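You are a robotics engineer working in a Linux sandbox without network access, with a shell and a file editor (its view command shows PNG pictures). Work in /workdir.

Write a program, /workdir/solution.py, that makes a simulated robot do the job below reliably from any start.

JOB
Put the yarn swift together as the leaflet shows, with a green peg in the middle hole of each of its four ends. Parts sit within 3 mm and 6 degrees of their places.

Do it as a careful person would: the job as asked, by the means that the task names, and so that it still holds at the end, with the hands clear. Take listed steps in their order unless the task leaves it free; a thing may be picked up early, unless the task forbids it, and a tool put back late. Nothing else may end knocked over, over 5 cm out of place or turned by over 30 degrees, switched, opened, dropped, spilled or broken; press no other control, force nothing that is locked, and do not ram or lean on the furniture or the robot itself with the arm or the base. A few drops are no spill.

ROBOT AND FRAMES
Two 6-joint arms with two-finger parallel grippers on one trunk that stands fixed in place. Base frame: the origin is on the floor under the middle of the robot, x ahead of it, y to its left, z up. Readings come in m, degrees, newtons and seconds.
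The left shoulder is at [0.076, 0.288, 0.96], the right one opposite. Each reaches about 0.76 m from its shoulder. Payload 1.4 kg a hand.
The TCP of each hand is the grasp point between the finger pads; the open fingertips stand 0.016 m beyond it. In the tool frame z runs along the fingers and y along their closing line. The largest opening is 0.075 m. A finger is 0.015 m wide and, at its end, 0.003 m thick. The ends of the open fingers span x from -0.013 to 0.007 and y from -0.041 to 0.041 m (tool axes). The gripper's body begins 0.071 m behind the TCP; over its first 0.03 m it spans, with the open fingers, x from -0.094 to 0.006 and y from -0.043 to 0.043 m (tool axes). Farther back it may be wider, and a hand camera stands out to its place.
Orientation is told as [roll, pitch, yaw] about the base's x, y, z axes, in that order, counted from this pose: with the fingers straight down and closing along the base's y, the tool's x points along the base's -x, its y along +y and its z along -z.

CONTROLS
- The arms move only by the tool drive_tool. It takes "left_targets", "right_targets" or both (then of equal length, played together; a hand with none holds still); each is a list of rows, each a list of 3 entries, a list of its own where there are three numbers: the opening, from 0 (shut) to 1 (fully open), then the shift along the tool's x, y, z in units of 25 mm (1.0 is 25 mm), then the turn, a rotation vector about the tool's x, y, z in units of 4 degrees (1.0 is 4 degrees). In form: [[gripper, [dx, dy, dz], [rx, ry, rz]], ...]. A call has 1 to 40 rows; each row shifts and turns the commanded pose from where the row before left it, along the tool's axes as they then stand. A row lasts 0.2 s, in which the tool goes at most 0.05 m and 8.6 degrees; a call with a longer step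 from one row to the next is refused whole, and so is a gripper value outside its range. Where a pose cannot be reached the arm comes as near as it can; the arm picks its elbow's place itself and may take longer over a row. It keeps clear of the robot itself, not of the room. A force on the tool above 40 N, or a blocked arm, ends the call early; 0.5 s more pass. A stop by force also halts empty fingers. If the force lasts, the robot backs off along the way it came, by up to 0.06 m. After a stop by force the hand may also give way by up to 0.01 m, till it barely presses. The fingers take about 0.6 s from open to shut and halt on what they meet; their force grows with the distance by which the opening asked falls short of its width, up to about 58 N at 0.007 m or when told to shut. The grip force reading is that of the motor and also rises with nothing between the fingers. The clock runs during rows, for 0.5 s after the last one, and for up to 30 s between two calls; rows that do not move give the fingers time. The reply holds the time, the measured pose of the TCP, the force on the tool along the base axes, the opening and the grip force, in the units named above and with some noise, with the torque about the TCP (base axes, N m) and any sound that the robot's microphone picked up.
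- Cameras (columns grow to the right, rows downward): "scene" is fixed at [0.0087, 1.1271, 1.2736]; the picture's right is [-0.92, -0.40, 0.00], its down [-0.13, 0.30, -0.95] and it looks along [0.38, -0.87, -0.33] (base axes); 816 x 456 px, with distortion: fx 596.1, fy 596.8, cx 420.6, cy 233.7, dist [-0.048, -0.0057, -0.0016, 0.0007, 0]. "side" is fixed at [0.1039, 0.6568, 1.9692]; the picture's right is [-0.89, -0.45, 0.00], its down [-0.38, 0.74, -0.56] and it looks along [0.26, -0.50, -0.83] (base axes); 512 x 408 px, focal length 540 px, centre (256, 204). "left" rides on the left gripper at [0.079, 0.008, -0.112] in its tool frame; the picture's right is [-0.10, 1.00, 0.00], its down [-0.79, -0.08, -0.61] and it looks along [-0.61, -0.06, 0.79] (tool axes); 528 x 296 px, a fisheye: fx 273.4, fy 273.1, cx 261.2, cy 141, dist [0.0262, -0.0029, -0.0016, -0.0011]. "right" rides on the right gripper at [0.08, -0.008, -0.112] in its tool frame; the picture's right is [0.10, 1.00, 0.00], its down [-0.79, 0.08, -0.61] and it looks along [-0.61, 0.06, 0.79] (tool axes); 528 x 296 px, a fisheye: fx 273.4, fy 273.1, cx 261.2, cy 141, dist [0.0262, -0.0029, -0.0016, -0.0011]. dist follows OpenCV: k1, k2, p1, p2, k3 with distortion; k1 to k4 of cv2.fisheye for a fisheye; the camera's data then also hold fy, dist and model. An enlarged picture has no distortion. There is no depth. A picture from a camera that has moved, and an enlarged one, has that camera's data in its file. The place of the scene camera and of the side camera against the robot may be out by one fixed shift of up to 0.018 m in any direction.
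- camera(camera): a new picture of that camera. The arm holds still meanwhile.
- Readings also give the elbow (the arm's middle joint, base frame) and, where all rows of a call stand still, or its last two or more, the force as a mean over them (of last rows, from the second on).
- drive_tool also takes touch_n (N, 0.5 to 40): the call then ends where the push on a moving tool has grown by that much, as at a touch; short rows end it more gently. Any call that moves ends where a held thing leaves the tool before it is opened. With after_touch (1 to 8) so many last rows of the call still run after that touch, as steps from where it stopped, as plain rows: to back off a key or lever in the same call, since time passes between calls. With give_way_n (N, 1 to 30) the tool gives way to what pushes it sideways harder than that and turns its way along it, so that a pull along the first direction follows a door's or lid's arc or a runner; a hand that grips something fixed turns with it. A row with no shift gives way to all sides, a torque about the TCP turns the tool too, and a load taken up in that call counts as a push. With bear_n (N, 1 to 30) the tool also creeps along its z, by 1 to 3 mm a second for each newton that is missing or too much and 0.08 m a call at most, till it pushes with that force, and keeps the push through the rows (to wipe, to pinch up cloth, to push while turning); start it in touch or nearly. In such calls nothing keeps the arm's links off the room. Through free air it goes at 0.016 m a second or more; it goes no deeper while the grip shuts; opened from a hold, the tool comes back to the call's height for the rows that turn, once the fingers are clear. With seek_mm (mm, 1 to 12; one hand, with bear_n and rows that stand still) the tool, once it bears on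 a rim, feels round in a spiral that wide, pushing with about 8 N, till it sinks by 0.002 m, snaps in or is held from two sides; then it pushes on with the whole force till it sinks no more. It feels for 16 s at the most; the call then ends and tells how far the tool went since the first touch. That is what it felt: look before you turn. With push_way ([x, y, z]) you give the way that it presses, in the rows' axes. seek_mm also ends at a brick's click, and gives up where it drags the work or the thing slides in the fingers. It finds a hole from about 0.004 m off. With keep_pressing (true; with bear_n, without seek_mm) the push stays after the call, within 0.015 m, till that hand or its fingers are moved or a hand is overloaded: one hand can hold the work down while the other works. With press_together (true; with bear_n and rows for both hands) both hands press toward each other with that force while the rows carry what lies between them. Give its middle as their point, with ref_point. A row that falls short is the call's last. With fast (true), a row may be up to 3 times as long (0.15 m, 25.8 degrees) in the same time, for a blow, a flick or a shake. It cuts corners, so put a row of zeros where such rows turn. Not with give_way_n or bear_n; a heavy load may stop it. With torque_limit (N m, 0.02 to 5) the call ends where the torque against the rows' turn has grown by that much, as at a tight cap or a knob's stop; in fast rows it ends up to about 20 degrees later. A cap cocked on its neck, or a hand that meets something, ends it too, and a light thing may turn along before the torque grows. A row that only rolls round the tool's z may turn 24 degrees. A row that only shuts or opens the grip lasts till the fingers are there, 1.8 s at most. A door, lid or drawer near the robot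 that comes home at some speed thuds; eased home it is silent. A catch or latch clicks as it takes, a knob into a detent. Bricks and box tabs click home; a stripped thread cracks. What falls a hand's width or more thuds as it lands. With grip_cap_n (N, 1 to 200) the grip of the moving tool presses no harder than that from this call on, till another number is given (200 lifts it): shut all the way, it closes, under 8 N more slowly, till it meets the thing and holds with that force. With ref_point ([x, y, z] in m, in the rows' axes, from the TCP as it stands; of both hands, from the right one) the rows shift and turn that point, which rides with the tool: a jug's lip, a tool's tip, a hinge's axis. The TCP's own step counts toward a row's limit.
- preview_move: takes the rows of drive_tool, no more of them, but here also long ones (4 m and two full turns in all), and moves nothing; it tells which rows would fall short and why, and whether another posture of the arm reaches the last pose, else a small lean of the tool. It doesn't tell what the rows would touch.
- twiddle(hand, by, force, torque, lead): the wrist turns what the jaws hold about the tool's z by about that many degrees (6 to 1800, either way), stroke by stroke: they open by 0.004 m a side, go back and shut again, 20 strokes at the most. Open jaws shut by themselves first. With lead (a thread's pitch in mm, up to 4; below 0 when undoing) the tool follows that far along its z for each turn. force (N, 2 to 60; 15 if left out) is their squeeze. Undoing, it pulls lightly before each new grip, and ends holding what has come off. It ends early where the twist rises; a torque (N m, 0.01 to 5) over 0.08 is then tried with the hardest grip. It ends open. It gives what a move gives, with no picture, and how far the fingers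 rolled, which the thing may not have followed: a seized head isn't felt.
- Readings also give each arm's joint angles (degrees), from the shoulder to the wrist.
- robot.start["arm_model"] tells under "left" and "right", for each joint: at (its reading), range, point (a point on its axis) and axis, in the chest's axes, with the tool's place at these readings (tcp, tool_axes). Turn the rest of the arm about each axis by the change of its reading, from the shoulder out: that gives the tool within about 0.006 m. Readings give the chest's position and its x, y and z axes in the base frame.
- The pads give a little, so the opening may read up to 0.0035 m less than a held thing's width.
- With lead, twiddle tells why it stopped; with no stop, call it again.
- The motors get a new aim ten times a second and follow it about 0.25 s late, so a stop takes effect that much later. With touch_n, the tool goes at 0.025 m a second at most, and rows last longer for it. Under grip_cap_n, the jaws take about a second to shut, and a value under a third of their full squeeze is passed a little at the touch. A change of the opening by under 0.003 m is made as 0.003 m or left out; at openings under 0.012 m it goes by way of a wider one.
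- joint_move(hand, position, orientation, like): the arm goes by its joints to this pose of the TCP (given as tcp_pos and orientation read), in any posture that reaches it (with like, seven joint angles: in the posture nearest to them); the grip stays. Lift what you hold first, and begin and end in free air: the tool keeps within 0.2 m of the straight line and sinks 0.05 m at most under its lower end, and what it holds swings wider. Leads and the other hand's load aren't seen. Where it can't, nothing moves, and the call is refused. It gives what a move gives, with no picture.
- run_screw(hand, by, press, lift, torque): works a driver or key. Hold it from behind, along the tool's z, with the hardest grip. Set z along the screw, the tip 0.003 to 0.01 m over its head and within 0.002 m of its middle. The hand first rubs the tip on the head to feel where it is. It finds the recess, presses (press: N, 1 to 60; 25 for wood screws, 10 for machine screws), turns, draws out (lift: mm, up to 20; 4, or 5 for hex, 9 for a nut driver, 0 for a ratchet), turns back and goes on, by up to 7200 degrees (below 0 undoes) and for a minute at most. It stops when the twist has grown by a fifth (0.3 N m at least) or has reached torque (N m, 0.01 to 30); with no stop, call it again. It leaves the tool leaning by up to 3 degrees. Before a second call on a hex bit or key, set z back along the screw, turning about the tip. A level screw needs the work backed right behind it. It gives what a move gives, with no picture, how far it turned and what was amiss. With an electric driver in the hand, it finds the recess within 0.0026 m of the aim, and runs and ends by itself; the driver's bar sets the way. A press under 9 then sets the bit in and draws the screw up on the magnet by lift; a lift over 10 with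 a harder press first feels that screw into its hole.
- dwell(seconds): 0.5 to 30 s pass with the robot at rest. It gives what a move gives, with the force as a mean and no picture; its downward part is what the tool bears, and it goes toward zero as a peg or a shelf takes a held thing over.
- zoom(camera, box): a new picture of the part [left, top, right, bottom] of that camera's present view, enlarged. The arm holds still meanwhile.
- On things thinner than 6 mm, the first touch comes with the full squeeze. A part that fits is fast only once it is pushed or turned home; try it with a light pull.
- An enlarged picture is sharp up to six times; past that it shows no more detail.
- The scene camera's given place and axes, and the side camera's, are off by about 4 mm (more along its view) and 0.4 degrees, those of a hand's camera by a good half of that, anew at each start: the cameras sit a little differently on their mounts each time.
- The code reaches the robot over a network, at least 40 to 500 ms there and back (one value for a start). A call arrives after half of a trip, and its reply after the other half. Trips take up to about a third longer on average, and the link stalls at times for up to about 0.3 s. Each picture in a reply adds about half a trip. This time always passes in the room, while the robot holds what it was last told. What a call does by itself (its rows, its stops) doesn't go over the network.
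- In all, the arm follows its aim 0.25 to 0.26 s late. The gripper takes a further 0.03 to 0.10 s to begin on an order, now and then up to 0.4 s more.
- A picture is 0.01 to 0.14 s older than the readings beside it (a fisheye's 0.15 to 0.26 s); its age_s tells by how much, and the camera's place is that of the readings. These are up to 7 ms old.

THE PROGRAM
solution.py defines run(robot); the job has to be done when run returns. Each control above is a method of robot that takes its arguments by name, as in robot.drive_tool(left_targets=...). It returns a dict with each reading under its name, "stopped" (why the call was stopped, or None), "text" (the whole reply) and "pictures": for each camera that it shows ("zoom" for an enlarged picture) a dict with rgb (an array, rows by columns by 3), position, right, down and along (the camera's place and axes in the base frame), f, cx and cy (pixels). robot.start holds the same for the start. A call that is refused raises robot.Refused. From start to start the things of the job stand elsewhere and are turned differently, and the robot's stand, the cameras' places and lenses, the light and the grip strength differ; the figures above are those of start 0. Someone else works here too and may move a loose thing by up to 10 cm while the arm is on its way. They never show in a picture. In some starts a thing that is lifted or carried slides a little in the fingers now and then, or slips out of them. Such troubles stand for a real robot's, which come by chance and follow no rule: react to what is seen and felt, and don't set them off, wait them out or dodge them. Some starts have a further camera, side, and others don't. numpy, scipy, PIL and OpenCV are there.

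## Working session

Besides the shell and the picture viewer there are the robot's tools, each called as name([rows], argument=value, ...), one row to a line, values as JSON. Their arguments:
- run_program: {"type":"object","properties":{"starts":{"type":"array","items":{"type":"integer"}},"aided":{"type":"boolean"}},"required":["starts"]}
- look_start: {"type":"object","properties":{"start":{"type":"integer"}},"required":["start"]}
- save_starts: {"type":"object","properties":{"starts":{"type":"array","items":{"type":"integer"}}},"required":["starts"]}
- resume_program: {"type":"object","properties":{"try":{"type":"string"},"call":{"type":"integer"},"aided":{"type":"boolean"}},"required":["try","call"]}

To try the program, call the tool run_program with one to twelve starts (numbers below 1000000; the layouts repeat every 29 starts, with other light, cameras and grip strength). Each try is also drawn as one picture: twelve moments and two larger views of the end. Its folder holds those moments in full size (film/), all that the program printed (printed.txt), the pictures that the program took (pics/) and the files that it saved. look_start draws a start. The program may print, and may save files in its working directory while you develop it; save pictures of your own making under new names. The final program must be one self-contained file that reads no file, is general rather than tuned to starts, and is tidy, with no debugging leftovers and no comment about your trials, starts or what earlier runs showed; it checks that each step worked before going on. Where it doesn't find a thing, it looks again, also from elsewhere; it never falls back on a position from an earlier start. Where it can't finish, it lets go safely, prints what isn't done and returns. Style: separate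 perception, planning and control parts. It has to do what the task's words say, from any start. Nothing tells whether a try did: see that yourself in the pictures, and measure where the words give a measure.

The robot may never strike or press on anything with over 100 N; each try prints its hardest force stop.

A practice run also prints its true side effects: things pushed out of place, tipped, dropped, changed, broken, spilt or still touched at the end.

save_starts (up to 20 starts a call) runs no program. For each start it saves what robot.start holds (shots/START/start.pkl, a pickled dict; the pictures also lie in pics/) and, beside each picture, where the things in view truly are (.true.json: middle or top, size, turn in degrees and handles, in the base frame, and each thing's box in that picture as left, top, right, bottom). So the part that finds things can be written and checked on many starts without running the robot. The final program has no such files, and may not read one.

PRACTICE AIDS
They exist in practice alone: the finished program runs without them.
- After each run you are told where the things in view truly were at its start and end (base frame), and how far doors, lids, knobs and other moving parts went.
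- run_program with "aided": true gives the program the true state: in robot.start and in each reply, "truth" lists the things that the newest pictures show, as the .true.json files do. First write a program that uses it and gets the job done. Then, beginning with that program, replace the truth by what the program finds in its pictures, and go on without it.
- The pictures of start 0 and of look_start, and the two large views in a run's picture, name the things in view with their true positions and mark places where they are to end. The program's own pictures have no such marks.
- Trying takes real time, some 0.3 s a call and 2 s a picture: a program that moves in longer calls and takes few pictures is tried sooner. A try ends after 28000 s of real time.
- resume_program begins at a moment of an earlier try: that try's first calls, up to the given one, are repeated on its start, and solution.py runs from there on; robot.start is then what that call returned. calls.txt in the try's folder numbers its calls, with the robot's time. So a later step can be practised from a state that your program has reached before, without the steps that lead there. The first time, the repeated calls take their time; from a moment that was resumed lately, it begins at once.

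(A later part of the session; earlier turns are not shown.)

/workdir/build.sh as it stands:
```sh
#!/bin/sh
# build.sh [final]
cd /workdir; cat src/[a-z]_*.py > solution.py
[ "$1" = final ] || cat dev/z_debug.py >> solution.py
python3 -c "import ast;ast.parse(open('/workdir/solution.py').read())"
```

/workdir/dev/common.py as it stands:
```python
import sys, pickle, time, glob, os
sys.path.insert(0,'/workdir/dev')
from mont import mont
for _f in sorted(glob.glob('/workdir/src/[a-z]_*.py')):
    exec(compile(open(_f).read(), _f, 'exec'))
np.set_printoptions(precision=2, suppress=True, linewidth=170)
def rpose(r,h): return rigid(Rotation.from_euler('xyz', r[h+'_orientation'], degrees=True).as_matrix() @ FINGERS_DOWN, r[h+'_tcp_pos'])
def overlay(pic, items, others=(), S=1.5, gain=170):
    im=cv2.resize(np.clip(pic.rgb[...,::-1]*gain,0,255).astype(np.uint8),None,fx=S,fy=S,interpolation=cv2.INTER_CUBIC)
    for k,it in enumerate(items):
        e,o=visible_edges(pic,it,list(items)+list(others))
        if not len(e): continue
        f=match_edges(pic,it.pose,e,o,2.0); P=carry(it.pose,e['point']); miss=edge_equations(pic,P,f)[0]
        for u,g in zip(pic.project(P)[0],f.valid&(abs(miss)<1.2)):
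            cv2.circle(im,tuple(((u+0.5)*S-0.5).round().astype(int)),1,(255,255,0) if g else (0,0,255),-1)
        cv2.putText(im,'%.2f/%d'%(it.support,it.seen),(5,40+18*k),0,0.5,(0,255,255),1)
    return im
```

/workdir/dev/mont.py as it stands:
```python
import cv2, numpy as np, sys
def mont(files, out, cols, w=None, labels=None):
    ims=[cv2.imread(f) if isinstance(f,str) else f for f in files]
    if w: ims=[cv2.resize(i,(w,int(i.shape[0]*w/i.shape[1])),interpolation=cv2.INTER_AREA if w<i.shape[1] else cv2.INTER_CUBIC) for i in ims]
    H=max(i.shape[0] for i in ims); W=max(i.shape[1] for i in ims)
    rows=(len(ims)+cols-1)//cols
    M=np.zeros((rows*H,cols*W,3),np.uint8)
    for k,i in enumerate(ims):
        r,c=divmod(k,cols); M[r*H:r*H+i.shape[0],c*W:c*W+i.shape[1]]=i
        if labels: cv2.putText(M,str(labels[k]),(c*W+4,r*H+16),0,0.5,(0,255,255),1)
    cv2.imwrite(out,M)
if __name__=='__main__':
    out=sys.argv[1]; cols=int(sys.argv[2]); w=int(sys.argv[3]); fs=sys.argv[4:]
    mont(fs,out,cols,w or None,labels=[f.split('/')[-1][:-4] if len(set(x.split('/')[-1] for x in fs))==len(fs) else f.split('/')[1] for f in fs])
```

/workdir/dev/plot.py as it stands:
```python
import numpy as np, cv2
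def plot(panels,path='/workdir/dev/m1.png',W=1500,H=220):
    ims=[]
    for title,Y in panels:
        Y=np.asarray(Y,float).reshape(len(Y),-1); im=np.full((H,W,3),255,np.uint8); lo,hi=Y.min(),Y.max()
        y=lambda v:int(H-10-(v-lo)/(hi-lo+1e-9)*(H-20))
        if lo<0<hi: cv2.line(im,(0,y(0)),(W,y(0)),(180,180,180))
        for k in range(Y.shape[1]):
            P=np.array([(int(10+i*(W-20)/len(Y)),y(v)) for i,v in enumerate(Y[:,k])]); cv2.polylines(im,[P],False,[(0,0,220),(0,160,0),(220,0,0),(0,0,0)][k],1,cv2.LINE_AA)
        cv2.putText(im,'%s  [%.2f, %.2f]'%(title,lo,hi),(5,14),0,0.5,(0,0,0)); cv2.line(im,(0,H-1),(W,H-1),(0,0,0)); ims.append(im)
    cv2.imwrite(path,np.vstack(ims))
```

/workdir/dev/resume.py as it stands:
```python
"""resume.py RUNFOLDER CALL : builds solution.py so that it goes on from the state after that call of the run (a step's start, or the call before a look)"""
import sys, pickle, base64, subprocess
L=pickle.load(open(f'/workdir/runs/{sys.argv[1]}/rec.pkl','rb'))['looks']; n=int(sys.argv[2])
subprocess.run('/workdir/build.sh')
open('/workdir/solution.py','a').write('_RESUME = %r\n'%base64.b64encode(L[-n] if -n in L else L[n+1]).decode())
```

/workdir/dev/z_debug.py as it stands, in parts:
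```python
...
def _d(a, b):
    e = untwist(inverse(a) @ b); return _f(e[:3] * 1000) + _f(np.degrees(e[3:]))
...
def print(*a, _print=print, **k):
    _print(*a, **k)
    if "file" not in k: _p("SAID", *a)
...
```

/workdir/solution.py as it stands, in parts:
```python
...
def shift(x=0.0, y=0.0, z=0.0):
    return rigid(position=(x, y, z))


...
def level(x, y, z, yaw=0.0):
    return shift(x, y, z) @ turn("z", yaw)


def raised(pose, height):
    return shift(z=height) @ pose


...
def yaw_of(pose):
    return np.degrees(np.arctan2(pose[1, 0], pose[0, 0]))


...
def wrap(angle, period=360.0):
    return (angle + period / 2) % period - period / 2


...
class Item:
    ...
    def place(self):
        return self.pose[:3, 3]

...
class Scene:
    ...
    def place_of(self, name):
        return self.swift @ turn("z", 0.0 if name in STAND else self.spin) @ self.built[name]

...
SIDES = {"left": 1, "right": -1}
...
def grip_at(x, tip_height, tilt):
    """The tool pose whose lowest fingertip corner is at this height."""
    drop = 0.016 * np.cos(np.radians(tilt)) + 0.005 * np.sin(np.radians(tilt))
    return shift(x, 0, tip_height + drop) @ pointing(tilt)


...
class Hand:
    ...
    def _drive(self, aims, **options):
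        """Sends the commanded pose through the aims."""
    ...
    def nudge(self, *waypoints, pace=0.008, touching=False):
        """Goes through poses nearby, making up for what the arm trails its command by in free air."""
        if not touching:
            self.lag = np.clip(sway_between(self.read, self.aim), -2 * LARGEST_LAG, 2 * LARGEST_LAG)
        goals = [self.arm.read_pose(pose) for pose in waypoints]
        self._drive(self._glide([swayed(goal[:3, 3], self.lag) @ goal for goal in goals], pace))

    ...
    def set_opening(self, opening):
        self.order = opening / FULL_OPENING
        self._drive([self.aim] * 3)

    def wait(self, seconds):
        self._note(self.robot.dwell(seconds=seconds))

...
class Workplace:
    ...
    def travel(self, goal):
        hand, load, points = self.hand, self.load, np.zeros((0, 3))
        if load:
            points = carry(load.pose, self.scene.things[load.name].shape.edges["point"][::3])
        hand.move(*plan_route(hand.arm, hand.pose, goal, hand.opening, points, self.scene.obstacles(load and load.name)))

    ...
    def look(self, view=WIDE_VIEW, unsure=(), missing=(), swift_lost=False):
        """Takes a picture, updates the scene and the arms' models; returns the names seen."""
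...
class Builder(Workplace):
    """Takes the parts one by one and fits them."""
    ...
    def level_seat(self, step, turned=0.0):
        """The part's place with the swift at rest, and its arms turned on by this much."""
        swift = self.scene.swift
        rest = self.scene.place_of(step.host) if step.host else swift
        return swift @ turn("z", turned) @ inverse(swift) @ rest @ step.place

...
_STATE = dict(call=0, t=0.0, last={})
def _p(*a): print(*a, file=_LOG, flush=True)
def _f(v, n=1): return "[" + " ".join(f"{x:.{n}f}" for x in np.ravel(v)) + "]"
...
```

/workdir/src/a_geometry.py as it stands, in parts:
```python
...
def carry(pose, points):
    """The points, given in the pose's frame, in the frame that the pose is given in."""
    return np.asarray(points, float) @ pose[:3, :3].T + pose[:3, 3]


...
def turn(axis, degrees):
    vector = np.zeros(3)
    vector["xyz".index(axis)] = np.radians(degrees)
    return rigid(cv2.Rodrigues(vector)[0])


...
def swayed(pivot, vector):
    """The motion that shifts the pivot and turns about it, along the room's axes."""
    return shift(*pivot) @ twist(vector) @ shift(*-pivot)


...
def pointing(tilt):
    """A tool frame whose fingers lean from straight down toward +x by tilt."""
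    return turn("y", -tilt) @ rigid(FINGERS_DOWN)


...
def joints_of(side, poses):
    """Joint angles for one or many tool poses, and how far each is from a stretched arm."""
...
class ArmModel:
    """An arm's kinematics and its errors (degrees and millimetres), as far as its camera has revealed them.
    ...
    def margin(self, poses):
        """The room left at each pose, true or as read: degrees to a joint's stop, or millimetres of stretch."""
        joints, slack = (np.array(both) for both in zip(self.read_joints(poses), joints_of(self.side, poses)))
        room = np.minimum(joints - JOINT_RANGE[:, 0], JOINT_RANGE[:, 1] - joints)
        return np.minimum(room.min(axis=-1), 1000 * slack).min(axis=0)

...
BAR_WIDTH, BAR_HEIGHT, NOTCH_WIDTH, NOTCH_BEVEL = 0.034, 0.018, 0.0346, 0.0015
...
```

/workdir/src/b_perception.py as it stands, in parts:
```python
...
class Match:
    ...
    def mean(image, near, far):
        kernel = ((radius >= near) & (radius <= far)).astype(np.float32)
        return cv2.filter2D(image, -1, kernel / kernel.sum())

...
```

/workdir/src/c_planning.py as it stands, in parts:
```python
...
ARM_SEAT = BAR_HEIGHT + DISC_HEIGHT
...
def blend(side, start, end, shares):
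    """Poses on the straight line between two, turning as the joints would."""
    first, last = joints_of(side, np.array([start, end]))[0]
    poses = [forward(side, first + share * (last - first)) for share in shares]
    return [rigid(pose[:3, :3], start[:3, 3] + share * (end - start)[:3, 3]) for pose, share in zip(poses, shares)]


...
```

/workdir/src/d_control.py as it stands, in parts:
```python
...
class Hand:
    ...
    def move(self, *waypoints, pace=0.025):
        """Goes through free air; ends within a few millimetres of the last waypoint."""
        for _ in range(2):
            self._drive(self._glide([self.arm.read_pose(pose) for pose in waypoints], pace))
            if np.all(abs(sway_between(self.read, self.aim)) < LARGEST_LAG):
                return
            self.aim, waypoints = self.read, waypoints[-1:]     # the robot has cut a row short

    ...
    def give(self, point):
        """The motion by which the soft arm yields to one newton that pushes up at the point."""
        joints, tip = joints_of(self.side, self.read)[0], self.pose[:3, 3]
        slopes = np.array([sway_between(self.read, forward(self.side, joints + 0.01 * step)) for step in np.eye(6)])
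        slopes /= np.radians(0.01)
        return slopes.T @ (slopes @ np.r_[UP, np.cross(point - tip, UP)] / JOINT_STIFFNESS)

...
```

```bash
cd /workdir/dev; cat > xrun.sh <<'EOF'
#!/bin/sh
# xrun.sh RUNFOLDER CALL experiment.py
cd /workdir; python3 dev/resume.py $1 $2; cat dev/x_base.py dev/$3 >> solution.py; python3 -c "import ast;ast.parse(open('/workdir/solution.py').read())"
EOF
chmod +x xrun.sh
cat > x_base.py <<'EOF'
def show(tag):
    r=_STATE["last"]; T=r.get("truth") or []
    b=[t for t in T if t['name'].endswith('base')]
    if not b: return _p(tag,'no base')
    o=np.array(b[0]['centre']); arms=[t for t in T if t['name'].endswith('swift arm')]
    pegs=[t for t in T if 'yarn peg' in t['name'] and np.linalg.norm((t['centre']-o)[:2])<0.2]
    pegs.sort(key=lambda t:np.arctan2(*(t['centre']-o)[1::-1]))
    _p('X',_STATE['call'],tag,r.get('time_s') or '','b%d,%d'%tuple(np.round(o[:2]*1000)),' '.join('a%d/%d/%d'%(round(t['centre'][2]*1000)-779,t['yaw'],min(t['tilt'],180-t['tilt'])) for t in arms),
       ' '.join('p%d/%d/%d'%(round(t['centre'][2]*1000)-822,t['yaw'],t['tilt']) for t in pegs),*[s[0]+_f(r[s+'_force'],0) for s in SIDES if s+'_force' in r])
def watch(b,tag,n=3):
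    for k in range(n): b.hand.wait(0.5); show(tag)
Builder.withdraw=lambda self: None
EOF
cat > x1.py <<'EOF'
def experiment(b):
    hand, scene = b.hand, b.scene
    step=[s for s in b.steps if s.name=="fourth peg"][0]
    end=(b.level_seat(step)@shift(x=0.02*np.sign(step.place[0,3])))[:3,3]
    yaw=yaw_of(scene.place_of("lower arm"))+90
    yaw=wrap(yaw,180)
    tool=level(*end,yaw)@grip_at(0,0,10)
    hand.set_opening(0.0)
    b.travel(raised(tool,0.04)); b.look(); show('above')
    for depth in (0.0,0.0015,0.003,0.005,0.005):
        hand.nudge(raised(tool,0.01)); b.look()
        hand.nudge(raised(tool,-depth),pace=0.002); show('press %.1f'%(depth*1000))
        hand._drive([raised(hand.aim,0.02)]); show('snap')
        watch(b,'  wait',2)
Builder.build=experiment
EOF
./xrun.sh 027_start10 280 x1.py; tail -c 300 ../solution.py; sed -n 275,283p ../runs/027_start10/calls.txt | cut -c1-150
```

```text
bove')
    for depth in (0.0,0.0015,0.003,0.005,0.005):
        hand.nudge(raised(tool,0.01)); b.look()
        hand.nudge(raised(tool,-depth),pace=0.002); show('press %.1f'%(depth*1000))
        hand._drive([raised(hand.aim,0.02)]); show('snap')
        watch(b,'  wait',2)
Builder.build=experiment
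275 406.4 s zoom
276 408.1 s drive_tool
277 408.2 s zoom
278 410.5 s drive_tool
279 412.9 s drive_tool
280 413.0 s zoom
281 415.2 s drive_tool
282 419.3 s drive_tool
283 419.4 s zoom
```

resume_program(try="027_start10", call=280, aided=true)

```text
start 10: the program ran to its end; ended at 457 s after 33 calls; force stops 0; side effects: none; picture: runs/028_start10/film.png
truly, at the start (base frame, m): swift base middle [0.35, -0.062, 0.77], turned -98.0 degrees; dark cross foot middle [0.388, 0.149, 0.763], turned 1.0 degrees; bearing disc middle [0.538, -0.352, 0.752], turned 51.0 degrees; swift arm middle [0.387, 0.229, 0.763], turned 1.0 degrees; swift arm middle [0.386, 0.309, 0.763], turned 1.0 degrees; green yarn peg middle [0.32, -0.353, 0.798], turned -85.0 degrees; green yarn peg middle [0.329, -0.452, 0.798], turned -85.0 degrees; green yarn peg middle [0.419, -0.344, 0.798], turned -85.0 degrees; green yarn peg middle [0.428, -0.443, 0.798], turned -85.0 degrees; swift bar board middle [0.387, 0.229, 0.747], turned -89.0 degrees; closet door middle [0.277, -0.816, 1.056], slid to 0.88 (shut 0.0, open 0.88); swift peg board middle [0.425, -0.404, 0.752], turned -85.0 degrees
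truly, at the end (base frame, m): swift base middle [0.35, -0.062, 0.77], turned -98.0 degrees; dark cross foot middle [0.35, -0.062, 0.749], turned -8.0 degrees; bearing disc middle [0.35, -0.061, 0.764], turned 118.0 degrees; swift arm middle [0.35, -0.062, 0.779], turned -98.0 degrees; swift arm middle [0.35, -0.062, 0.779], turned -8.0 degrees; green yarn peg middle [0.246, -0.048, 0.822], turned -18.0 degrees; green yarn peg middle [0.328, -0.452, 0.798], turned -85.0 degrees; green yarn peg middle [0.365, 0.042, 0.822], turned -35.0 degrees; green yarn peg middle [0.454, -0.076, 0.822], turned -33.0 degrees; swift peg board middle [0.424, -0.403, 0.752], turned -85.0 degrees; swift bar board middle [0.387, 0.229, 0.747], turned -89.0 degrees; yarn swift leaflet middle [0.684, 0.001, 0.873], turned -85.0 degrees
truly, parts that move: closet door slides from 0 (shut) to 880 (open) mm: 880 at the start, 880 to 880 on the way, 880 at the end
The yarn swift is together.
```

```bash
cd /workdir; grep "^X" runs/028_start10/trace.txt
```

```text
X 3 above  b350,-62 a0/-97/0 a0/-8/0 p0/-33/0 p0/-35/0 p0/-18/0
X 6 press 0.0 424.1 b350,-62 a0/-97/0 a0/-8/0 p0/-33/0 p0/-35/0 p0/-18/0 l[1 -0 -0] r[-1 -0 0]
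X 7 snap 425.1 b350,-62 a0/-97/0 a0/-8/0 p0/-33/0 p0/-35/0 p0/-18/0 l[0 0 0] r[-1 -1 -1]
X 8   wait 426.2 b350,-62 a0/-97/0 a0/-8/0 p0/-33/0 p0/-35/0 p0/-18/0 l[-0 0 1] r[-0 0 0]
X 9   wait 427.3 b350,-62 a0/-97/0 a0/-8/0 p0/-33/0 p0/-35/0 p0/-18/0 l[0 -1 0] r[0 0 -0]
X 12 press 1.5 431.2 b350,-62 a0/-97/0 a0/-8/0 p0/-33/0 p0/-35/0 p0/-18/0 l[-1 -1 -0] r[-0 -0 -0]
X 13 snap 432.2 b350,-62 a0/-97/0 a0/-8/0 p0/-33/0 p0/-35/0 p0/-18/0 l[-0 -1 -0] r[-0 -1 -1]
X 14   wait 433.4 b350,-62 a0/-97/0 a0/-8/0 p0/-33/0 p0/-35/0 p0/-18/0 l[0 -0 0] r[-1 -0 -0]
X 15   wait 434.5 b350,-62 a0/-97/0 a0/-8/0 p0/-33/0 p0/-35/0 p0/-18/0 l[0 0 -0] r[0 -1 -1]
X 18 press 3.0 438.8 b350,-62 a0/-98/0 a0/-8/0 p0/-33/0 p0/-35/0 p0/-18/0 l[-0 -0 -0] r[-2 0 0]
X 19 snap 439.8 b350,-62 a0/-98/0 a0/-8/0 p0/-33/0 p0/-35/0 p0/-18/0 l[-0 0 1] r[-0 0 -1]
X 20   wait 440.9 b350,-62 a0/-98/0 a0/-8/0 p0/-33/0 p0/-35/0 p0/-18/0 l[-1 -0 -0] r[0 1 -0]
X 21   wait 442.0 b350,-62 a0/-98/0 a0/-8/0 p0/-33/0 p0/-35/0 p0/-18/0 l[1 0 1] r[-0 1 0]
X 24 press 5.0 446.3 b350,-62 a0/-98/0 a0/-8/0 p0/-33/0 p0/-35/0 p0/-18/0 l[0 -1 -1] r[-0 -0 0]
X 25 snap 447.3 b350,-62 a0/-98/0 a0/-8/0 p0/-33/0 p0/-35/0 p0/-18/0 l[-0 -0 -0] r[-0 0 0]
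X 26   wait 448.4 b350,-62 a0/-98/0 a0/-8/0 p0/-33/0 p0/-35/0 p0/-18/0 l[-0 1 1] r[-0 -0 -1]
X 27   wait 449.5 b350,-62 a0/-98/0 a0/-8/0 p0/-33/0 p0/-35/0 p0/-18/0 l[-0 0 0] r[1 0 -2]
X 30 press 5.0 453.8 b350,-62 a0/-98/0 a0/-8/0 p0/-33/0 p1/-35/0 p0/-18/0 l[0 1 0] r[-1 0 1]
X 31 snap 454.8 b350,-62 a0/-98/0 a0/-8/0 p0/-33/0 p0/-35/0 p0/-18/0 l[-0 0 -0] r[0 -0 -1]
X 32   wait 456.0 b350,-62 a0/-98/0 a0/-8/0 p0/-33/0 p0/-35/0 p0/-18/0 l[-0 1 -0] r[-0 -0 -1]
X 33   wait 457.1 b350,-62 a0/-98/0 a0/-8/0 p0/-33/0 p0/-35/0 p0/-18/0 l[0 -0 -0] r[-0 0 -1]
```

```bash
cd /workdir/dev; cat > x1.py <<'EOF'
def experiment(b):
    hand, scene = b.hand, b.scene
    step=[s for s in b.steps if s.name=="fourth peg"][0]
    end=(b.level_seat(step)@shift(x=0.02*np.sign(step.place[0,3])))[:3,3]
    yaw=yaw_of(scene.place_of("lower arm"))+90
    yaw=wrap(yaw,180)
    tool=level(*end,yaw)@grip_at(0,0,10)
    hand.set_opening(0.0)
    b.travel(raised(tool,0.04)); b.look(); show('above')
    hand.nudge(raised(tool,0.01)); b.look()
    for depth,n in ((0.003,8),(0.003,1),(0.005,1),(0.008,8),(0.008,1),(0.012,1),(0.012,1)):
        hand.move(raised(tool,0.02)); hand.move(raised(tool,0.01))
        hand.nudge(raised(tool,-depth),pace=0.002); show('press %.1f at %.1f'%(depth*1000,1000*(hand.pose-tool)[2,3]))
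        hand._drive([raised(hand.aim,0.024*(k+1)/n) for k in range(n)]); show('snap %d'%n)
        watch(b,'  wait',2)
Builder.build=experiment
EOF
./xrun.sh 027_start10 280 x1.py
```

```text
(no output)
```

resume_program(try="027_start10", call=280, aided=true)

```text
start 10: the program ran to its end; ended at 482 s after 47 calls; force stops 0; side effects: none; picture: runs/029_start10/film.png
truly, at the start (base frame, m): swift base middle [0.35, -0.062, 0.77], turned -98.0 degrees; dark cross foot middle [0.388, 0.149, 0.763], turned 1.0 degrees; bearing disc middle [0.538, -0.352, 0.752], turned 51.0 degrees; swift arm middle [0.387, 0.229, 0.763], turned 1.0 degrees; swift arm middle [0.386, 0.309, 0.763], turned 1.0 degrees; green yarn peg middle [0.32, -0.353, 0.798], turned -85.0 degrees; green yarn peg middle [0.329, -0.452, 0.798], turned -85.0 degrees; green yarn peg middle [0.419, -0.344, 0.798], turned -85.0 degrees; green yarn peg middle [0.428, -0.443, 0.798], turned -85.0 degrees; swift bar board middle [0.387, 0.229, 0.747], turned -89.0 degrees; closet door middle [0.277, -0.816, 1.056], slid to 0.88 (shut 0.0, open 0.88); swift peg board middle [0.425, -0.404, 0.752], turned -85.0 degrees
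truly, at the end (base frame, m): swift base middle [0.362, -0.069, 0.77], turned -97.0 degrees; dark cross foot middle [0.361, -0.069, 0.749], turned -7.0 degrees; bearing disc middle [0.362, -0.069, 0.764], turned 173.0 degrees; swift arm middle [0.362, -0.069, 0.779], turned 52.0 degrees; swift arm middle [0.362, -0.069, 0.779], turned 141.0 degrees; green yarn peg middle [0.235, -0.265, 0.748], turned 88.0 degrees; green yarn peg middle [0.328, -0.452, 0.798], turned -85.0 degrees; green yarn peg middle [0.291, 0.041, 0.748], turned -146.0 degrees; green yarn peg middle [0.28, -0.004, 0.822], turned -72.0 degrees; swift peg board middle [0.424, -0.403, 0.752], turned -85.0 degrees; swift bar board middle [0.387, 0.229, 0.747], turned -89.0 degrees; yarn swift leaflet middle [0.684, 0.001, 0.873], turned -85.0 degrees
truly, parts that move: closet door slides from 0 (shut) to 880 (open) mm: 880 at the start, 880 to 880 on the way, 880 at the end
The yarn swift is together.
```

```bash
cd /workdir; grep "^X" $(ls -d runs/*_start10 | tail -1)/trace.txt
```

```text
X 3 above  b350,-62 a0/-97/0 a0/-8/0 p0/-33/0 p0/-35/0 p0/-18/0
X 8 press 3.0 at -3.6 426.5 b350,-62 a0/-97/0 a0/-8/0 p0/-33/0 p0/-35/0 p0/-18/0 l[-0 -1 0] r[-0 1 0]
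X 9 snap 8 429.0 b350,-62 a0/-97/0 a0/-8/0 p0/-33/0 p0/-35/0 p0/-18/0 l[-0 1 1] r[0 0 -0]
X 10   wait 430.1 b350,-62 a0/-97/0 a0/-8/0 p0/-33/0 p0/-35/0 p0/-18/0 l[-0 0 0] r[0 0 -0]
X 11   wait 431.2 b350,-62 a0/-97/0 a0/-8/0 p0/-33/0 p0/-35/0 p0/-18/0 l[-0 0 0] r[-0 -0 0]
X 14 press 3.0 at -3.2 435.7 b350,-62 a0/-97/0 a0/-8/0 p0/-33/0 p0/-35/0 p0/-18/0 l[-1 -0 -0] r[-0 -1 0]
X 15 snap 1 436.7 b350,-62 a0/-97/0 a0/-8/0 p0/-33/0 p0/-35/0 p0/-18/0 l[0 -1 1] r[1 -0 -0]
X 16   wait 437.8 b350,-62 a0/-97/0 a0/-8/0 p0/-33/0 p0/-35/0 p0/-18/0 l[0 0 -0] r[0 0 -1]
X 17   wait 438.9 b350,-62 a0/-97/0 a0/-8/0 p0/-33/0 p0/-35/0 p0/-18/0 l[0 -0 -0] r[0 1 0]
X 20 press 5.0 at -4.8 443.6 b350,-62 a0/-97/1 a0/-8/0 p0/-33/0 p1/-35/1 p0/-18/0 l[0 -0 -0] r[-0 -1 1]
X 21 snap 1 444.6 b350,-62 a0/-97/0 a0/-8/0 p0/-33/0 p0/-35/0 p0/-18/0 l[-0 -0 -0] r[0 -2 -1]
X 22   wait 445.7 b350,-62 a0/-97/0 a0/-8/0 p0/-33/0 p0/-35/0 p0/-18/0 l[0 0 0] r[-0 0 -0]
X 23   wait 446.8 b350,-62 a0/-97/0 a0/-8/0 p0/-33/0 p0/-35/0 p0/-18/0 l[0 -0 -0] r[-0 0 -1]
X 26 press 8.0 at -6.5 451.9 b350,-62 a1/-97/2 a0/-8/1 p0/-33/1 p3/-35/2 p0/-18/1 l[0 -0 0] r[-0 0 1]
X 27 snap 8 454.3 b350,-62 a0/-97/0 a0/-8/0 p0/-33/0 p0/-35/0 p0/-18/0 l[0 -0 0] r[0 0 -0]
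X 28   wait 455.4 b350,-62 a0/-97/0 a0/-8/0 p0/-33/0 p0/-35/0 p0/-18/0 l[-0 -1 0] r[0 0 -1]
X 29   wait 456.6 b350,-62 a0/-97/0 a0/-8/0 p0/-33/0 p0/-35/0 p0/-18/0 l[-1 -0 1] r[1 -0 -1]
X 32 press 8.0 at -7.8 461.6 b350,-62 a1/-97/2 a1/-8/2 p1/-33/2 p5/-35/2 p0/-18/2 l[-1 0 1] r[-0 0 1]
X 33 snap 1 462.7 b352,-61 a0/-95/3 a2/-5/2 p0/-39/4 p2/-13/4 p4/-16/1 l[1 -0 0] r[0 0 -1]
X 34   wait 463.8 b349,-65 a2/-62/5 a2/28/4 p-5/-5/5 p9/-5/6 p1/-6/7 l[0 -1 0] r[-1 0 0]
X 35   wait 464.9 b355,-67 a0/-58/1 a1/32/3 p6/21/2 p-3/-2/5 p2/-2/2 l[-0 0 -1] r[-0 0 0]
X 38 press 12.0 at -13.1 470.4 b358,-57 a0/23/1 a1/114/3 p-2/101/2 p-57/-7/106 l[0 0 -0] r[-0 -0 1]
X 39 snap 1 471.4 b358,-54 a0/29/0 a3/119/1 p-74/-145/90 p2/152/3 l[-1 -0 0] r[-1 1 -1]
X 40   wait 472.5 b357,-56 a0/34/0 a1/124/5 p-74/34/90 p4/157/8 l[1 0 0] r[0 0 -0]
X 41   wait 473.6 b359,-60 a0/37/0 a1/127/2 p-74/-146/90 p-2/161/2 l[0 0 -0] r[-1 0 -1]
X 44 press 12.0 at -12.4 479.1 b362,-69 a0/52/0 a0/141/0 p-74/-146/90 p0/-72/0 l[0 0 0] r[-0 -0 1]
X 45 snap 1 480.1 b362,-69 a0/52/0 a0/141/0 p-74/-146/90 p0/-72/0 l[-1 0 -0] r[0 1 -0]
X 46   wait 481.2 b362,-69 a0/52/0 a0/141/0 p-74/-146/90 p0/-72/0 l[-0 1 0] r[-0 1 -0]
X 47   wait 482.4 b362,-69 a0/52/0 a0/141/0 p-74/-146/90 p0/-72/0 l[-0 2 0] r[-0 -1 0]
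```

```bash
cd /workdir; ls runs/*/log.pkl; cat dev/p_friction.py; cat dev/play5.py; cat dev/fr2.py
```

```text
runs/005_start0/log.pkl
runs/006_start0/log.pkl
runs/007_start10/log.pkl
runs/007_start12/log.pkl
runs/007_start2/log.pkl
runs/015_start0/log.pkl
runs/019_start0/log.pkl

import pickle
def run(robot):
    rng=np.random.default_rng(1); log=[]
    class R:
        start=robot.start
        def drive_tool(s,**k):
            s.last=robot.drive_tool(**k); return s.last
    r=R()
    for side,pose in (("right",level(0.45,-0.05,0.93,45)@pointing(35)),("left",level(0.42,0.1,0.93,-20)@pointing(15))):
        h=Hand(r,side)
        h.move(raised(h.pose,0.05),pose)
        def note(tag):
            q=np.array(r.last[side+"_joint angles"])[[0,1,3,4,5,6]]
            log.append((side,tag,h.aim.copy(),h.read.copy(),q))
        note("start")
        for dz in (-0.01,-0.01,0.01,0.01):
            h._drive(h._glide([raised(h.aim,dz)],0.004)); note("step%+.0f"%(dz*1000))
            for _ in range(2): h._drive([h.aim]*4); note("rest")
        for dz in [-0.002]*8+[0.002]*8:
            h._drive([raised(h.aim,dz)]); note("small%+.0f"%(dz*1000))
        home=h.aim
        for k in range(14):
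            h._drive([shift(*rng.normal(0,0.002,3))@home]); note("random")
        for k in range(14):
            goal=shift(*rng.normal(0,0.002,3))@home; q=joints_of(side,goal)[0]
            band=np.array([0.3,0.8,0.6,0.6,0.5,0.4])*[1,1,-1,1,1,1]
            aims=[]
            for a in (1.3,-1.1,0.9,-0.7,0.5,-0.25,0): aims+=[forward(side,q+a*band)]*2
            h._drive(aims); note("degauss")
        for k in range(14):
            goal=shift(*rng.normal(0,0.002,3))@home; q=joints_of(side,goal)[0]
            band=np.array([0.3,0.8,0.6,0.6,0.5,0.4])*[1,-1,-1,1,1,1]
            h._drive([forward(side,q+a*band) for a in (2,2,2,1.5,1,0.6,0.3,0)]); note("oneway")
        h.move(level(0.24,0.34*SIDES[side],1.02)@pointing(10))
    pickle.dump(log,open("log.pkl","wb"))
from common import *
from plot import plot
L=pickle.load(open(sorted(glob.glob('/workdir/runs/*/log.pkl'))[-1],'rb'))
Rr=turn('z',-37.5)[:3,:3]
L=[s for s in L if s[0]!='bear']
lag=np.array([Rr.T@(s[1]-s[2])[:3,3]*1000 for s in L]); z=np.array([s[1][2,3] for s in L])
e=np.array([joints_of('left',s[1])[0]-joints_of('left',s[2])[0] for s in L])
plot([('z',z),('lag r t z',lag),('sh el pi',e[:,1:4]),('sum swing roll twist',np.c_[e[:,1:4].sum(1),e[:,[0,4,5]]])],H=190)
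from fr import *
rows=[]
for folder in sys.argv[1:]:
    S=series(folder)
    for side in SIDES:
        R=S[side]
        for a,b in zip(R,R[1:]):
            if a[6] is None or b[6] is None: continue
            d=b[1][-1]-b[1][0]
            if abs(d).max()>12: continue
            rows.append((side=='right',a[6]-a[1][-1],d,b[6]-b[1][-1],b[5][side+'_gripper_width']))
W,H=520,400; im=np.full((2*H,3*W,3),255,np.uint8)
for j in range(6):
    ox,oy=(j%3)*W+W//2,(j//3)*H+H//2
    for g in np.arange(-3,3.1,0.5): cv2.line(im,(ox+int(g*80),oy-190),(ox+int(g*80),oy+190),(225,)*3 if g else (0,0,0),1)
    for g in np.arange(-1.5,1.6,0.5): cv2.line(im,(ox-250,oy+int(g*120)),(ox+250,oy+int(g*120)),(225,)*3 if g else (0,0,0),1)
    cv2.putText(im,'joint %d'%j,(ox-240,oy-170),0,0.6,(0,0,0),1)
    for r,e0,d,e1,w in rows:
        cv2.circle(im,(ox+int(np.clip(e0[j]-d[j],-3,3)*80),oy-int(np.clip(e1[j],-1.6,1.6)*120)),3,(0,0,255) if r else (255,0,0),-1)
cv2.imwrite('dev/m1.png',im); print(len(rows))
```

```bash
cd /workdir/dev; cat > t30.py <<'EOF'
from common import *
L=pickle.load(open('/workdir/runs/019_start0/log.pkl','rb'))
Rr=turn('z',-37.5)[:3,:3]
from collections import defaultdict
G=defaultdict(list)
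for a,b in zip(L,L[1:]):
    if a[0]==b[0]: G[a[0]].append(np.r_[Rr.T@(b[2]-a[2])[:3,3]*1000,(b[1]-a[1])[2,3]*1000])
for k,v in G.items():
    v=np.array(v); print(k,len(v),'cmd %.1f'%v[:,3].mean(),'mean',v[:,:3].mean(0),'sd',v[:,:3].std(0))
for k in ('0.2d','0.7d','2d'):
    print(k); print(np.array(G[k])[:24,:3].T.round(1))
EOF
python3 t30.py
```

```text
0.2u 38 cmd 0.2 mean [ 0.04 -0.    0.23] sd [0.33 0.21 0.48]
0.2d 38 cmd -0.2 mean [-0.05 -0.03 -0.26] sd [0.37 0.21 0.59]
0.7u 28 cmd 0.7 mean [ 0.01 -0.    0.85] sd [0.35 0.46 0.94]
0.7d 28 cmd -0.7 mean [-0.09 -0.   -0.89] sd [0.45 0.22 0.87]
2u 22 cmd 2.0 mean [0.02 0.02 2.12] sd [0.45 0.75 0.98]
2d 22 cmd -2.0 mean [ 0.   -0.04 -1.89] sd [0.45 0.38 0.61]
6u 14 cmd 6.0 mean [-0.05  0.06  6.27] sd [0.46 0.38 1.38]
6d 14 cmd -6.0 mean [-0.05 -0.1  -5.94] sd [0.43 0.26 1.  ]
6x3u 14 cmd 6.0 mean [0.03 0.04 6.44] sd [0.75 0.27 1.31]
6x3d 14 cmd -6.0 mean [ 0.09 -0.09 -5.72] sd [0.62 0.5  1.5 ]
6x12u 14 cmd 6.0 mean [-0.36  0.03  6.46] sd [0.83 0.55 1.31]
6x12d 14 cmd -6.0 mean [ 0.34 -0.04 -6.01] sd [0.79 0.2  1.25]
6touchu 14 cmd 6.0 mean [-0.03  0.02  5.93] sd [0.43 0.38 1.05]
6touchd 14 cmd -6.0 mean [-0.01 -0.02 -6.1 ] sd [0.53 0.41 0.5 ]
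bear 23 cmd 0.1 mean [-0.64  0.03 -0.48] sd [7.46 0.67 3.52]
0.2d
[[ 0.4 -0.1  0.   0.   0.   0.3 -1.4  0.1  0.   0.   0.   0.   0.8  0.  -0.1  0.  -0.4  0.1  0.  -1.3  0.   0.   0.   0.2]
 [-0.6 -0.1  0.   0.   0.   0.2 -0.   0.1  0.   0.   0.   0.  -0.5  0.  -0.1  0.   0.3 -0.3  0.  -0.3  0.  -0.2  0.   0.2]
 [-1.2 -0.1  0.   0.   0.1 -0.1 -1.3 -0.1  0.   0.1  0.   0.  -0.6 -0.1  0.   0.  -0.9  0.3  0.  -2.5  0.  -1.1  0.  -0.1]]
0.7d
[[ 0.  -0.1 -0.1  0.1 -0.3  0.5 -1.4  0.   0.4  0.3  0.   0.4 -0.5  0.2 -0.7  0.1  0.5 -0.3 -0.8  0.  -0.1  0.2  0.  -0. ]
 [ 0.   0.3 -0.1  0.1 -0.1 -0.1 -0.2  0.   0.2 -0.   0.  -0.1  0.2 -0.1 -0.5  0.2 -0.2  0.1  0.   0.1  0.1  0.5  0.  -0.3]
 [ 0.  -2.4  0.   0.  -2.  -0.1 -2.9  0.  -1.1 -0.4 -0.1 -0.5 -1.7 -0.1 -2.2  0.1 -0.6 -1.3 -2.7 -0.9 -0.6 -0.8 -0.1 -0.5]]
2d
[[ 0.2 -1.4  0.   0.1  0.5  0.2 -0.4  0.1  0.2  1.  -0.2  0.4 -0.1 -0.   0.4 -0.3 -0.4 -0.6 -0.1  0.1  0.2  0.1]
 [-0.1 -0.6  0.8 -0.2 -0.6  0.4 -0.1 -0.2  0.3 -0.3  0.1  0.2  0.1 -0.1 -0.1  0.2 -0.9  0.6  0.1 -0.1  0.  -0.3]
 [-2.5 -1.1 -2.4 -1.6 -2.9 -1.6 -1.5 -1.5 -0.8 -1.2 -2.  -1.3 -2.6 -1.1 -1.3 -3.  -2.6 -2.1 -2.3 -2.  -2.2 -1.9]]
```

```bash
cd /workdir/dev; cat > x2.py <<'EOF'
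def experiment(b):
    right, scene = b.hand, b.scene
    step=[s for s in b.steps if s.name=="fourth peg"][0]
    b.travel(level(0.36,-0.33,0.95,0)@pointing(10))
    left=b.hand=b.hands["left"]
    hub=(scene.swift@shift(z=ARM_SEAT+BAR_HEIGHT/2))[:3,3]
    tool=level(*hub,yaw_of(scene.swift)+45)@grip_at(0,0,42)
    tool=shift(*(hub-carry(tool,(0.005,0,0.016))))@tool
    left.set_opening(0.016)
    b.travel(raised(tool,0.12)); b.look(); show('over')
    b.travel(raised(tool,0.04)); b.look(); show('over')
    left.nudge(raised(tool,0.018)); b.look()
    left.nudge(raised(tool,0.006)); b.look()
    left.nudge(raised(tool,-0.003)); b.look(); show('touch')
    low=swayed(left.aim[:3,3],-15*left.give(hub))@left.aim
    left._drive(blend("left",left.aim,low,np.linspace(0.1,1,10))); show('clamped'); b.look()
    _p('X hand off',_d(tool,left.pose))
    hand=b.hand=right
    end=(b.level_seat(step)@shift(x=0.02*np.sign(step.place[0,3])))[:3,3]
    tool=level(*end,wrap(yaw_of(scene.place_of("lower arm"))+90,180))@grip_at(0,0,10)
    hand.set_opening(0.0)
    b.travel(raised(tool,0.04)); b.look(); show('above')
    for depth,n in ((0.008,1),(0.012,1),(0.016,1),(0.022,1)):
        hand.move(raised(tool,0.02)); hand.move(raised(tool,0.01))
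        hand.nudge(raised(tool,-depth),pace=0.004); show('press %.1f at %.1f'%(depth*1000,1000*(hand.pose-tool)[2,3]))
        hand._drive([raised(hand.aim,0.04)]); show('snap %d'%n)
        watch(b,'  wait',2)
    b.hand=left
    left._drive(blend("left",left.aim,raised(left.read,0.01),np.linspace(0.1,1,10))); show('unclamped')
    watch(b,'  wait',2)
Builder.build=experiment
EOF
./xrun.sh 027_start10 280 x2.py
```

```text
(no output)
```

resume_program(try="027_start10", call=280, aided=true)

```text
start 10: the program ran to its end; ended at 505 s after 51 calls; force stops 0; side effects: none; picture: runs/030_start10/film.png
truly, at the start (base frame, m): swift base middle [0.35, -0.062, 0.77], turned -98.0 degrees; dark cross foot middle [0.388, 0.149, 0.763], turned 1.0 degrees; bearing disc middle [0.538, -0.352, 0.752], turned 51.0 degrees; swift arm middle [0.387, 0.229, 0.763], turned 1.0 degrees; swift arm middle [0.386, 0.309, 0.763], turned 1.0 degrees; green yarn peg middle [0.32, -0.353, 0.798], turned -85.0 degrees; green yarn peg middle [0.329, -0.452, 0.798], turned -85.0 degrees; green yarn peg middle [0.419, -0.344, 0.798], turned -85.0 degrees; green yarn peg middle [0.428, -0.443, 0.798], turned -85.0 degrees; swift bar board middle [0.387, 0.229, 0.747], turned -89.0 degrees; closet door middle [0.277, -0.816, 1.056], slid to 0.88 (shut 0.0, open 0.88); swift peg board middle [0.425, -0.404, 0.752], turned -85.0 degrees
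truly, at the end (base frame, m): swift base middle [0.329, -0.065, 0.77], turned -98.0 degrees; dark cross foot middle [0.329, -0.065, 0.749], turned -8.0 degrees; bearing disc middle [0.329, -0.065, 0.764], turned 127.0 degrees; swift arm middle [0.329, -0.065, 0.779], turned -35.0 degrees; swift arm middle [0.329, -0.064, 0.779], turned 55.0 degrees; green yarn peg middle [0.269, -0.15, 0.822], turned 84.0 degrees; green yarn peg middle [0.328, -0.452, 0.798], turned -85.0 degrees; green yarn peg middle [0.278, 0.036, 0.748], turned 144.0 degrees; green yarn peg middle [0.34, 0.103, 0.754], turned 149.0 degrees; swift bar board middle [0.387, 0.229, 0.747], turned -89.0 degrees; swift peg board middle [0.424, -0.403, 0.752], turned -85.0 degrees; yarn swift leaflet middle [0.684, 0.001, 0.873], turned -85.0 degrees
truly, parts that move: closet door slides from 0 (shut) to 880 (open) mm: 880 at the start, 880 to 880 on the way, 880 at the end
The yarn swift is together.
```

```bash
cd /workdir; grep -v "nudge\|jaw" $(ls -d runs/*_start10 | tail -1)/trace.txt | cut -c1-220
```

```text
   !! 3 left hand out of reach, approached as far as the arm can: row 28 (row 28: joint 4 at its end (1 is at the shoulder); short by 0.01 m and 4.0 degrees)
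   !! 4 left hand out of reach, approached as far as the arm can: row 6 (row 6: joint 4, 6 at its end (1 is at the shoulder); short by 0.004 m and 1.0 degrees)
   !! 5 left hand out of reach, approached as far as the arm can: row 2 (row 2: joint 4, 6 at its end (1 is at the shoulder); short by 0.004 m and 1.0 degrees)
  #6 l ba99 p190 lo99 W[-1 -0]
X 6 over  b350,-62 a0/-97/0 a0/-8/0 p0/-33/0 p0/-35/0 p0/-18/0
   !! 7 left hand out of reach, approached as far as the arm can: row 3 (row 3: joint 4, 6 at its end (1 is at the shoulder); short by 0.004 m and 2.0 degrees)
   !! 8 left hand out of reach, approached as far as the arm can: row 2 (row 2: joint 4, 6 at its end (1 is at the shoulder); short by 0.005 m and 2.0 degrees)
  #9 l ba99 p190 lo99 W[-1 0]
X 9 over  b350,-62 a0/-97/0 a0/-8/0 p0/-33/0 p0/-35/0 p0/-18/0
   !! 10 left hand out of reach, approached as far as the arm can: row 3 (row 3: joint 4, 6 at its end (1 is at the shoulder); short by 0.004 m and 1.0 degrees)
  #11 l p188 lo99 W[-1 1]
   !! 13 left hand out of reach, approached as far as the arm can: row 21 (row 21: joint 6 at its end (1 is at the shoulder); short by 0.001 m and 5.0 degrees)
  #15 l ft99 up90 p395 W[-1 1]
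   !! 17 left hand out of reach, approached as far as the arm can: row 17 (row 17: joint 6 at its end (1 is at the shoulder); short by 0.001 m and 5.0 degrees)
  #19 l ba62 p191 lo99 W[-1 0] spin2.8
X 19 touch  b350,-62 a0/-97/0 a0/-8/0 p0/-33/0 p0/-35/0 p0/-18/0
   !! 20 left hand out of reach, approached as far as the arm can: row 1 (row 1: joint 6 at its end (1 is at the shoulder); short by 0.003 m and 1.0 degrees)
X 20 clamped 464.7 b350,-62 a0/-97/0 a0/-8/0 p0/-33/0 p0/-35/0 p0/-18/0 l[-0 0 -0] r[0 0 -0]
  #21 l ba99 p190 lo99 W[-0 0]
X hand off [-186.3 -16.2 24.4][1.6 22.6 50.3]
  #24 r ba91 p299 ft81 lo99 up98 W[0 0]
X 24 above  b350,-62 a0/-97/0 a0/-8/0 p0/-33/0 p0/-35/0 p0/-18/0
X 27 press 8.0 at -7.7 474.8 b350,-62 a1/-97/2 a1/-8/2 p1/-33/2 p5/-35/2 p0/-17/2 l[-1 -0 -2] r[0 -0 1]
X 28 snap 1 475.8 b350,-63 a0/-96/0 a1/-7/3 p0/-24/5 p0/-40/1 p4/-19/3 l[-0 -0 -0] r[-0 1 -1]
X 29   wait 476.9 b350,-62 a0/-82/1 a1/8/2 p6/-5/5 p-1/-26/2 p-1/-26/3 l[-0 -0 0] r[0 -0 -1]
X 30   wait 478.0 b348,-58 a2/-116/0 a4/-27/2 p1/-128/4 p17/-60/6 p7/-34/1 l[-1 1 -1] r[0 0 -1]
X 33 press 12.0 at -11.7 482.3 b344,-53 a1/-82/1 a2/7/1 p4/-5/3 p2/-119/2 p-74/144/90 l[0 0 -0] r[-0 0 1]
X 34 snap 1 483.3 b349,-52 a0/-76/0 a1/13/2 p4/1/4 p0/-110/4 p-74/144/90 l[-0 -1 -1] r[-0 1 -1]
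X 35   wait 484.4 b336,-54 a0/-65/1 a3/25/4 p12/36/3 p-5/-67/6 p-74/144/90 l[0 -0 0] r[0 0 0]
X 36   wait 485.6 b334,-57 a0/-13/1 a2/77/4 p10/88/6 p-5/-21/5 p-74/144/90 l[-0 1 -1] r[1 1 -1]
X 39 press 16.0 at -16.0 490.0 b336,-62 a1/-36/2 a2/53/3 p-1/87/4 p7/-48/5 p-74/144/90 l[-1 -0 0] r[-1 0 -0]
   !! 40 heard: thud
X 40 snap 1 491.1 b329,-66 a0/-30/0 a1/60/2 p4/93/1 p-68/149/90 p-74/144/90 l[1 0 -0] r[-0 -0 0]
X 41   wait 492.2 b329,-65 a0/-35/0 a0/55/0 p0/84/1 p-68/149/90 p-74/144/90 l[-0 0 -0] r[0 1 -0]
X 42   wait 493.3 b329,-65 a0/-35/0 a0/55/0 p0/84/0 p-68/149/90 p-74/144/90 l[0 0 -1] r[-0 -0 -0]
X 45 press 22.0 at -21.7 497.9 b329,-65 a0/-35/0 a0/55/0 p0/84/0 p-68/149/90 p-74/144/90 l[1 0 0] r[1 0 1]
X 46 snap 1 499.0 b329,-65 a0/-35/0 a0/55/0 p0/84/0 p-68/149/90 p-74/144/90 l[0 -1 0] r[0 0 -1]
X 47   wait 500.1 b329,-65 a0/-35/0 a0/55/0 p0/84/0 p-68/149/90 p-74/144/90 l[0 0 -1] r[-0 0 0]
X 48   wait 501.2 b329,-65 a0/-35/0 a0/55/0 p0/84/0 p-68/149/90 p-74/144/90 l[0 -1 -0] r[-1 0 0]
   !! 49 left hand out of reach, approached as far as the arm can: row 6 (row 6: joint 4 at its end (1 is at the shoulder); short by 0.005 m and 1.0 degrees)
X 49 unclamped 503.0 b329,-65 a0/-35/0 a0/55/0 p0/84/0 p-68/149/90 p-74/144/90 l[-1 -0 0] r[-1 -0 0]
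X 50   wait 504.1 b329,-65 a0/-35/0 a0/55/0 p0/84/0 p-68/149/90 p-74/144/90 l[-1 -0 -0] r[-1 1 -1]
X 51   wait 505.2 b329,-65 a0/-35/0 a0/55/0 p0/84/0 p-68/149/90 p-74/144/90 l[-1 1 -1] r[-1 1 0]
SAID The yarn swift is together.
END real 160s cpu 3s calls 51
```

```bash
cd /workdir/dev; cat > t31.py <<'EOF'
from common import *
arm=ArmModel('left')
for hub in ((0.35,-0.062),(0.42,0.0),(0.45,0.06),(0.5,0.0)):
    print(hub,'rows: tilt; cols: yaw -120..30')
    for tilt in (0,10,20,30,40,50,60):
        print('%3d'%tilt,' '.join('%4.0f'%arm.margin(level(*hub,0.788,yaw)@grip_at(0,0,tilt)) for yaw in range(-120,31,15)))
print(joints_of('left',level(0.35,-0.062,0.788,-53)@grip_at(0,0,42)))
EOF
python3 t31.py
```

```text
(0.35, -0.062) rows: tilt; cols: yaw -120..30
  0   27   24   22   20   19   19   20   22   24   26   29
 10   34   36   38   39   39   40   39   38   36   34   32
 20   40   46   52   55   58   58   56   52   47   41   33
 30   45   56   66   72   73   73   73   67   58   47   32
 40   44   54   61   63   61   60   63   62   55   47   28
 50   39   44   53   53   50   50   53   55   45   39   22
 60   29   35   46   45   42   41   45   48   36   29   15
(0.42, 0.0) rows: tilt; cols: yaw -120..30
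  0   28   25   22   20   18   17   17   18   20   23   26
 10   31   33   35   37   38   39   38   38   36   35   32
 20   33   40   47   52   55   57   57   54   51   45   38
 30   33   47   58   67   72   74   74   71   64   55   43
 40   29   49   55   63   64   62   62   65   60   53   43
 50   24   40   46   56   54   51   51   55   53   44   39
 60   18   29   37   49   45   43   43   47   45   34   28
(0.45, 0.06) rows: tilt; cols: yaw -120..30
  0   31   29   26   24   22   21   21   21   23   25   27
 10   31   34   36   38   40   41   41   40   39   38   36
 20   28   38   45   51   55   58   59   58   55   50   44
 30   23   41   54   64   71   72   71   72   70   62   51
 40   18   38   52   58   63   59   58   60   64   57   51
 50   12   34   42   50   53   49   48   50   55   48   41
 60    3   28   32   42   46   41   40   42   47   39   31
(0.5, 0.0) rows: tilt; cols: yaw -120..30
  0   -8  -19  -29  -37  -43  -46  -47  -44  -40  -32  -23
 10   -4   -4   -5   -5   -5   -6   -6   -5   -5   -5   -5
 20   -2    9   19   27   33   36   37   35   30   22   13
 30   -2   20   41   53   59   62   62   60   56   47   30
 40   -5   30   53   60   69   75   75   74   64   56   42
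 50  -11   38   44   53   65   70   69   70   58   47   40
 60  -21   29   35   46   60   53   52   56   52   39   30
(array([-50.96,  30.73, 117.19,  -9.9 ,  -1.37,  -1.52]), np.float64(0.19624950033937172))
```

```bash
cd /workdir/dev; sed -i 's/yaw_of(scene.swift)+45)@grip_at(0,0,42)/yaw_of(scene.swift)+45-180)@grip_at(0,0,42)/' x2.py; ./xrun.sh 027_start10 280 x2.py
```

```text
(no output)
```

resume_program(try="027_start10", call=280, aided=true)

```text
start 10: the program ran to its end; ended at 465 s after 36 calls; force stops 1, the hardest at 40 N; side effects: none; picture: runs/031_start10/film.png
truly, at the start (base frame, m): swift base middle [0.35, -0.062, 0.77], turned -98.0 degrees; dark cross foot middle [0.388, 0.149, 0.763], turned 1.0 degrees; bearing disc middle [0.538, -0.352, 0.752], turned 51.0 degrees; swift arm middle [0.387, 0.229, 0.763], turned 1.0 degrees; swift arm middle [0.386, 0.309, 0.763], turned 1.0 degrees; green yarn peg middle [0.32, -0.353, 0.798], turned -85.0 degrees; green yarn peg middle [0.329, -0.452, 0.798], turned -85.0 degrees; green yarn peg middle [0.419, -0.344, 0.798], turned -85.0 degrees; green yarn peg middle [0.428, -0.443, 0.798], turned -85.0 degrees; swift bar board middle [0.387, 0.229, 0.747], turned -89.0 degrees; closet door middle [0.277, -0.816, 1.056], slid to 0.88 (shut 0.0, open 0.88); swift peg board middle [0.425, -0.404, 0.752], turned -85.0 degrees
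truly, at the end (base frame, m): swift base middle [0.36, -0.074, 0.77], turned -97.0 degrees; dark cross foot middle [0.36, -0.074, 0.749], turned -7.0 degrees; bearing disc middle [0.36, -0.074, 0.764], turned 117.0 degrees; swift arm middle [0.36, -0.074, 0.779], turned -113.0 degrees; swift arm middle [0.36, -0.074, 0.781], turned -24.0 degrees; green yarn peg middle [0.264, -0.029, 0.821], turned -103.0 degrees; green yarn peg middle [0.328, -0.452, 0.798], turned -85.0 degrees; green yarn peg middle [0.579, 0.018, 0.748], turned -175.0 degrees; green yarn peg middle [0.456, -0.117, 0.827], turned -13.0 degrees; swift peg board middle [0.424, -0.403, 0.752], turned -85.0 degrees; swift bar board middle [0.387, 0.229, 0.747], turned -89.0 degrees; yarn swift leaflet middle [0.684, 0.001, 0.873], turned -85.0 degrees
truly, parts that move: closet door slides from 0 (shut) to 880 (open) mm: 880 at the start, 880 to 880 on the way, 880 at the end
Not finished: the right hand was stopped (stopped in row 2 (left hand): the force on the tool passed its limit at 40 N (the readings are from after the stop); the commanded pose is now the measured one).
```

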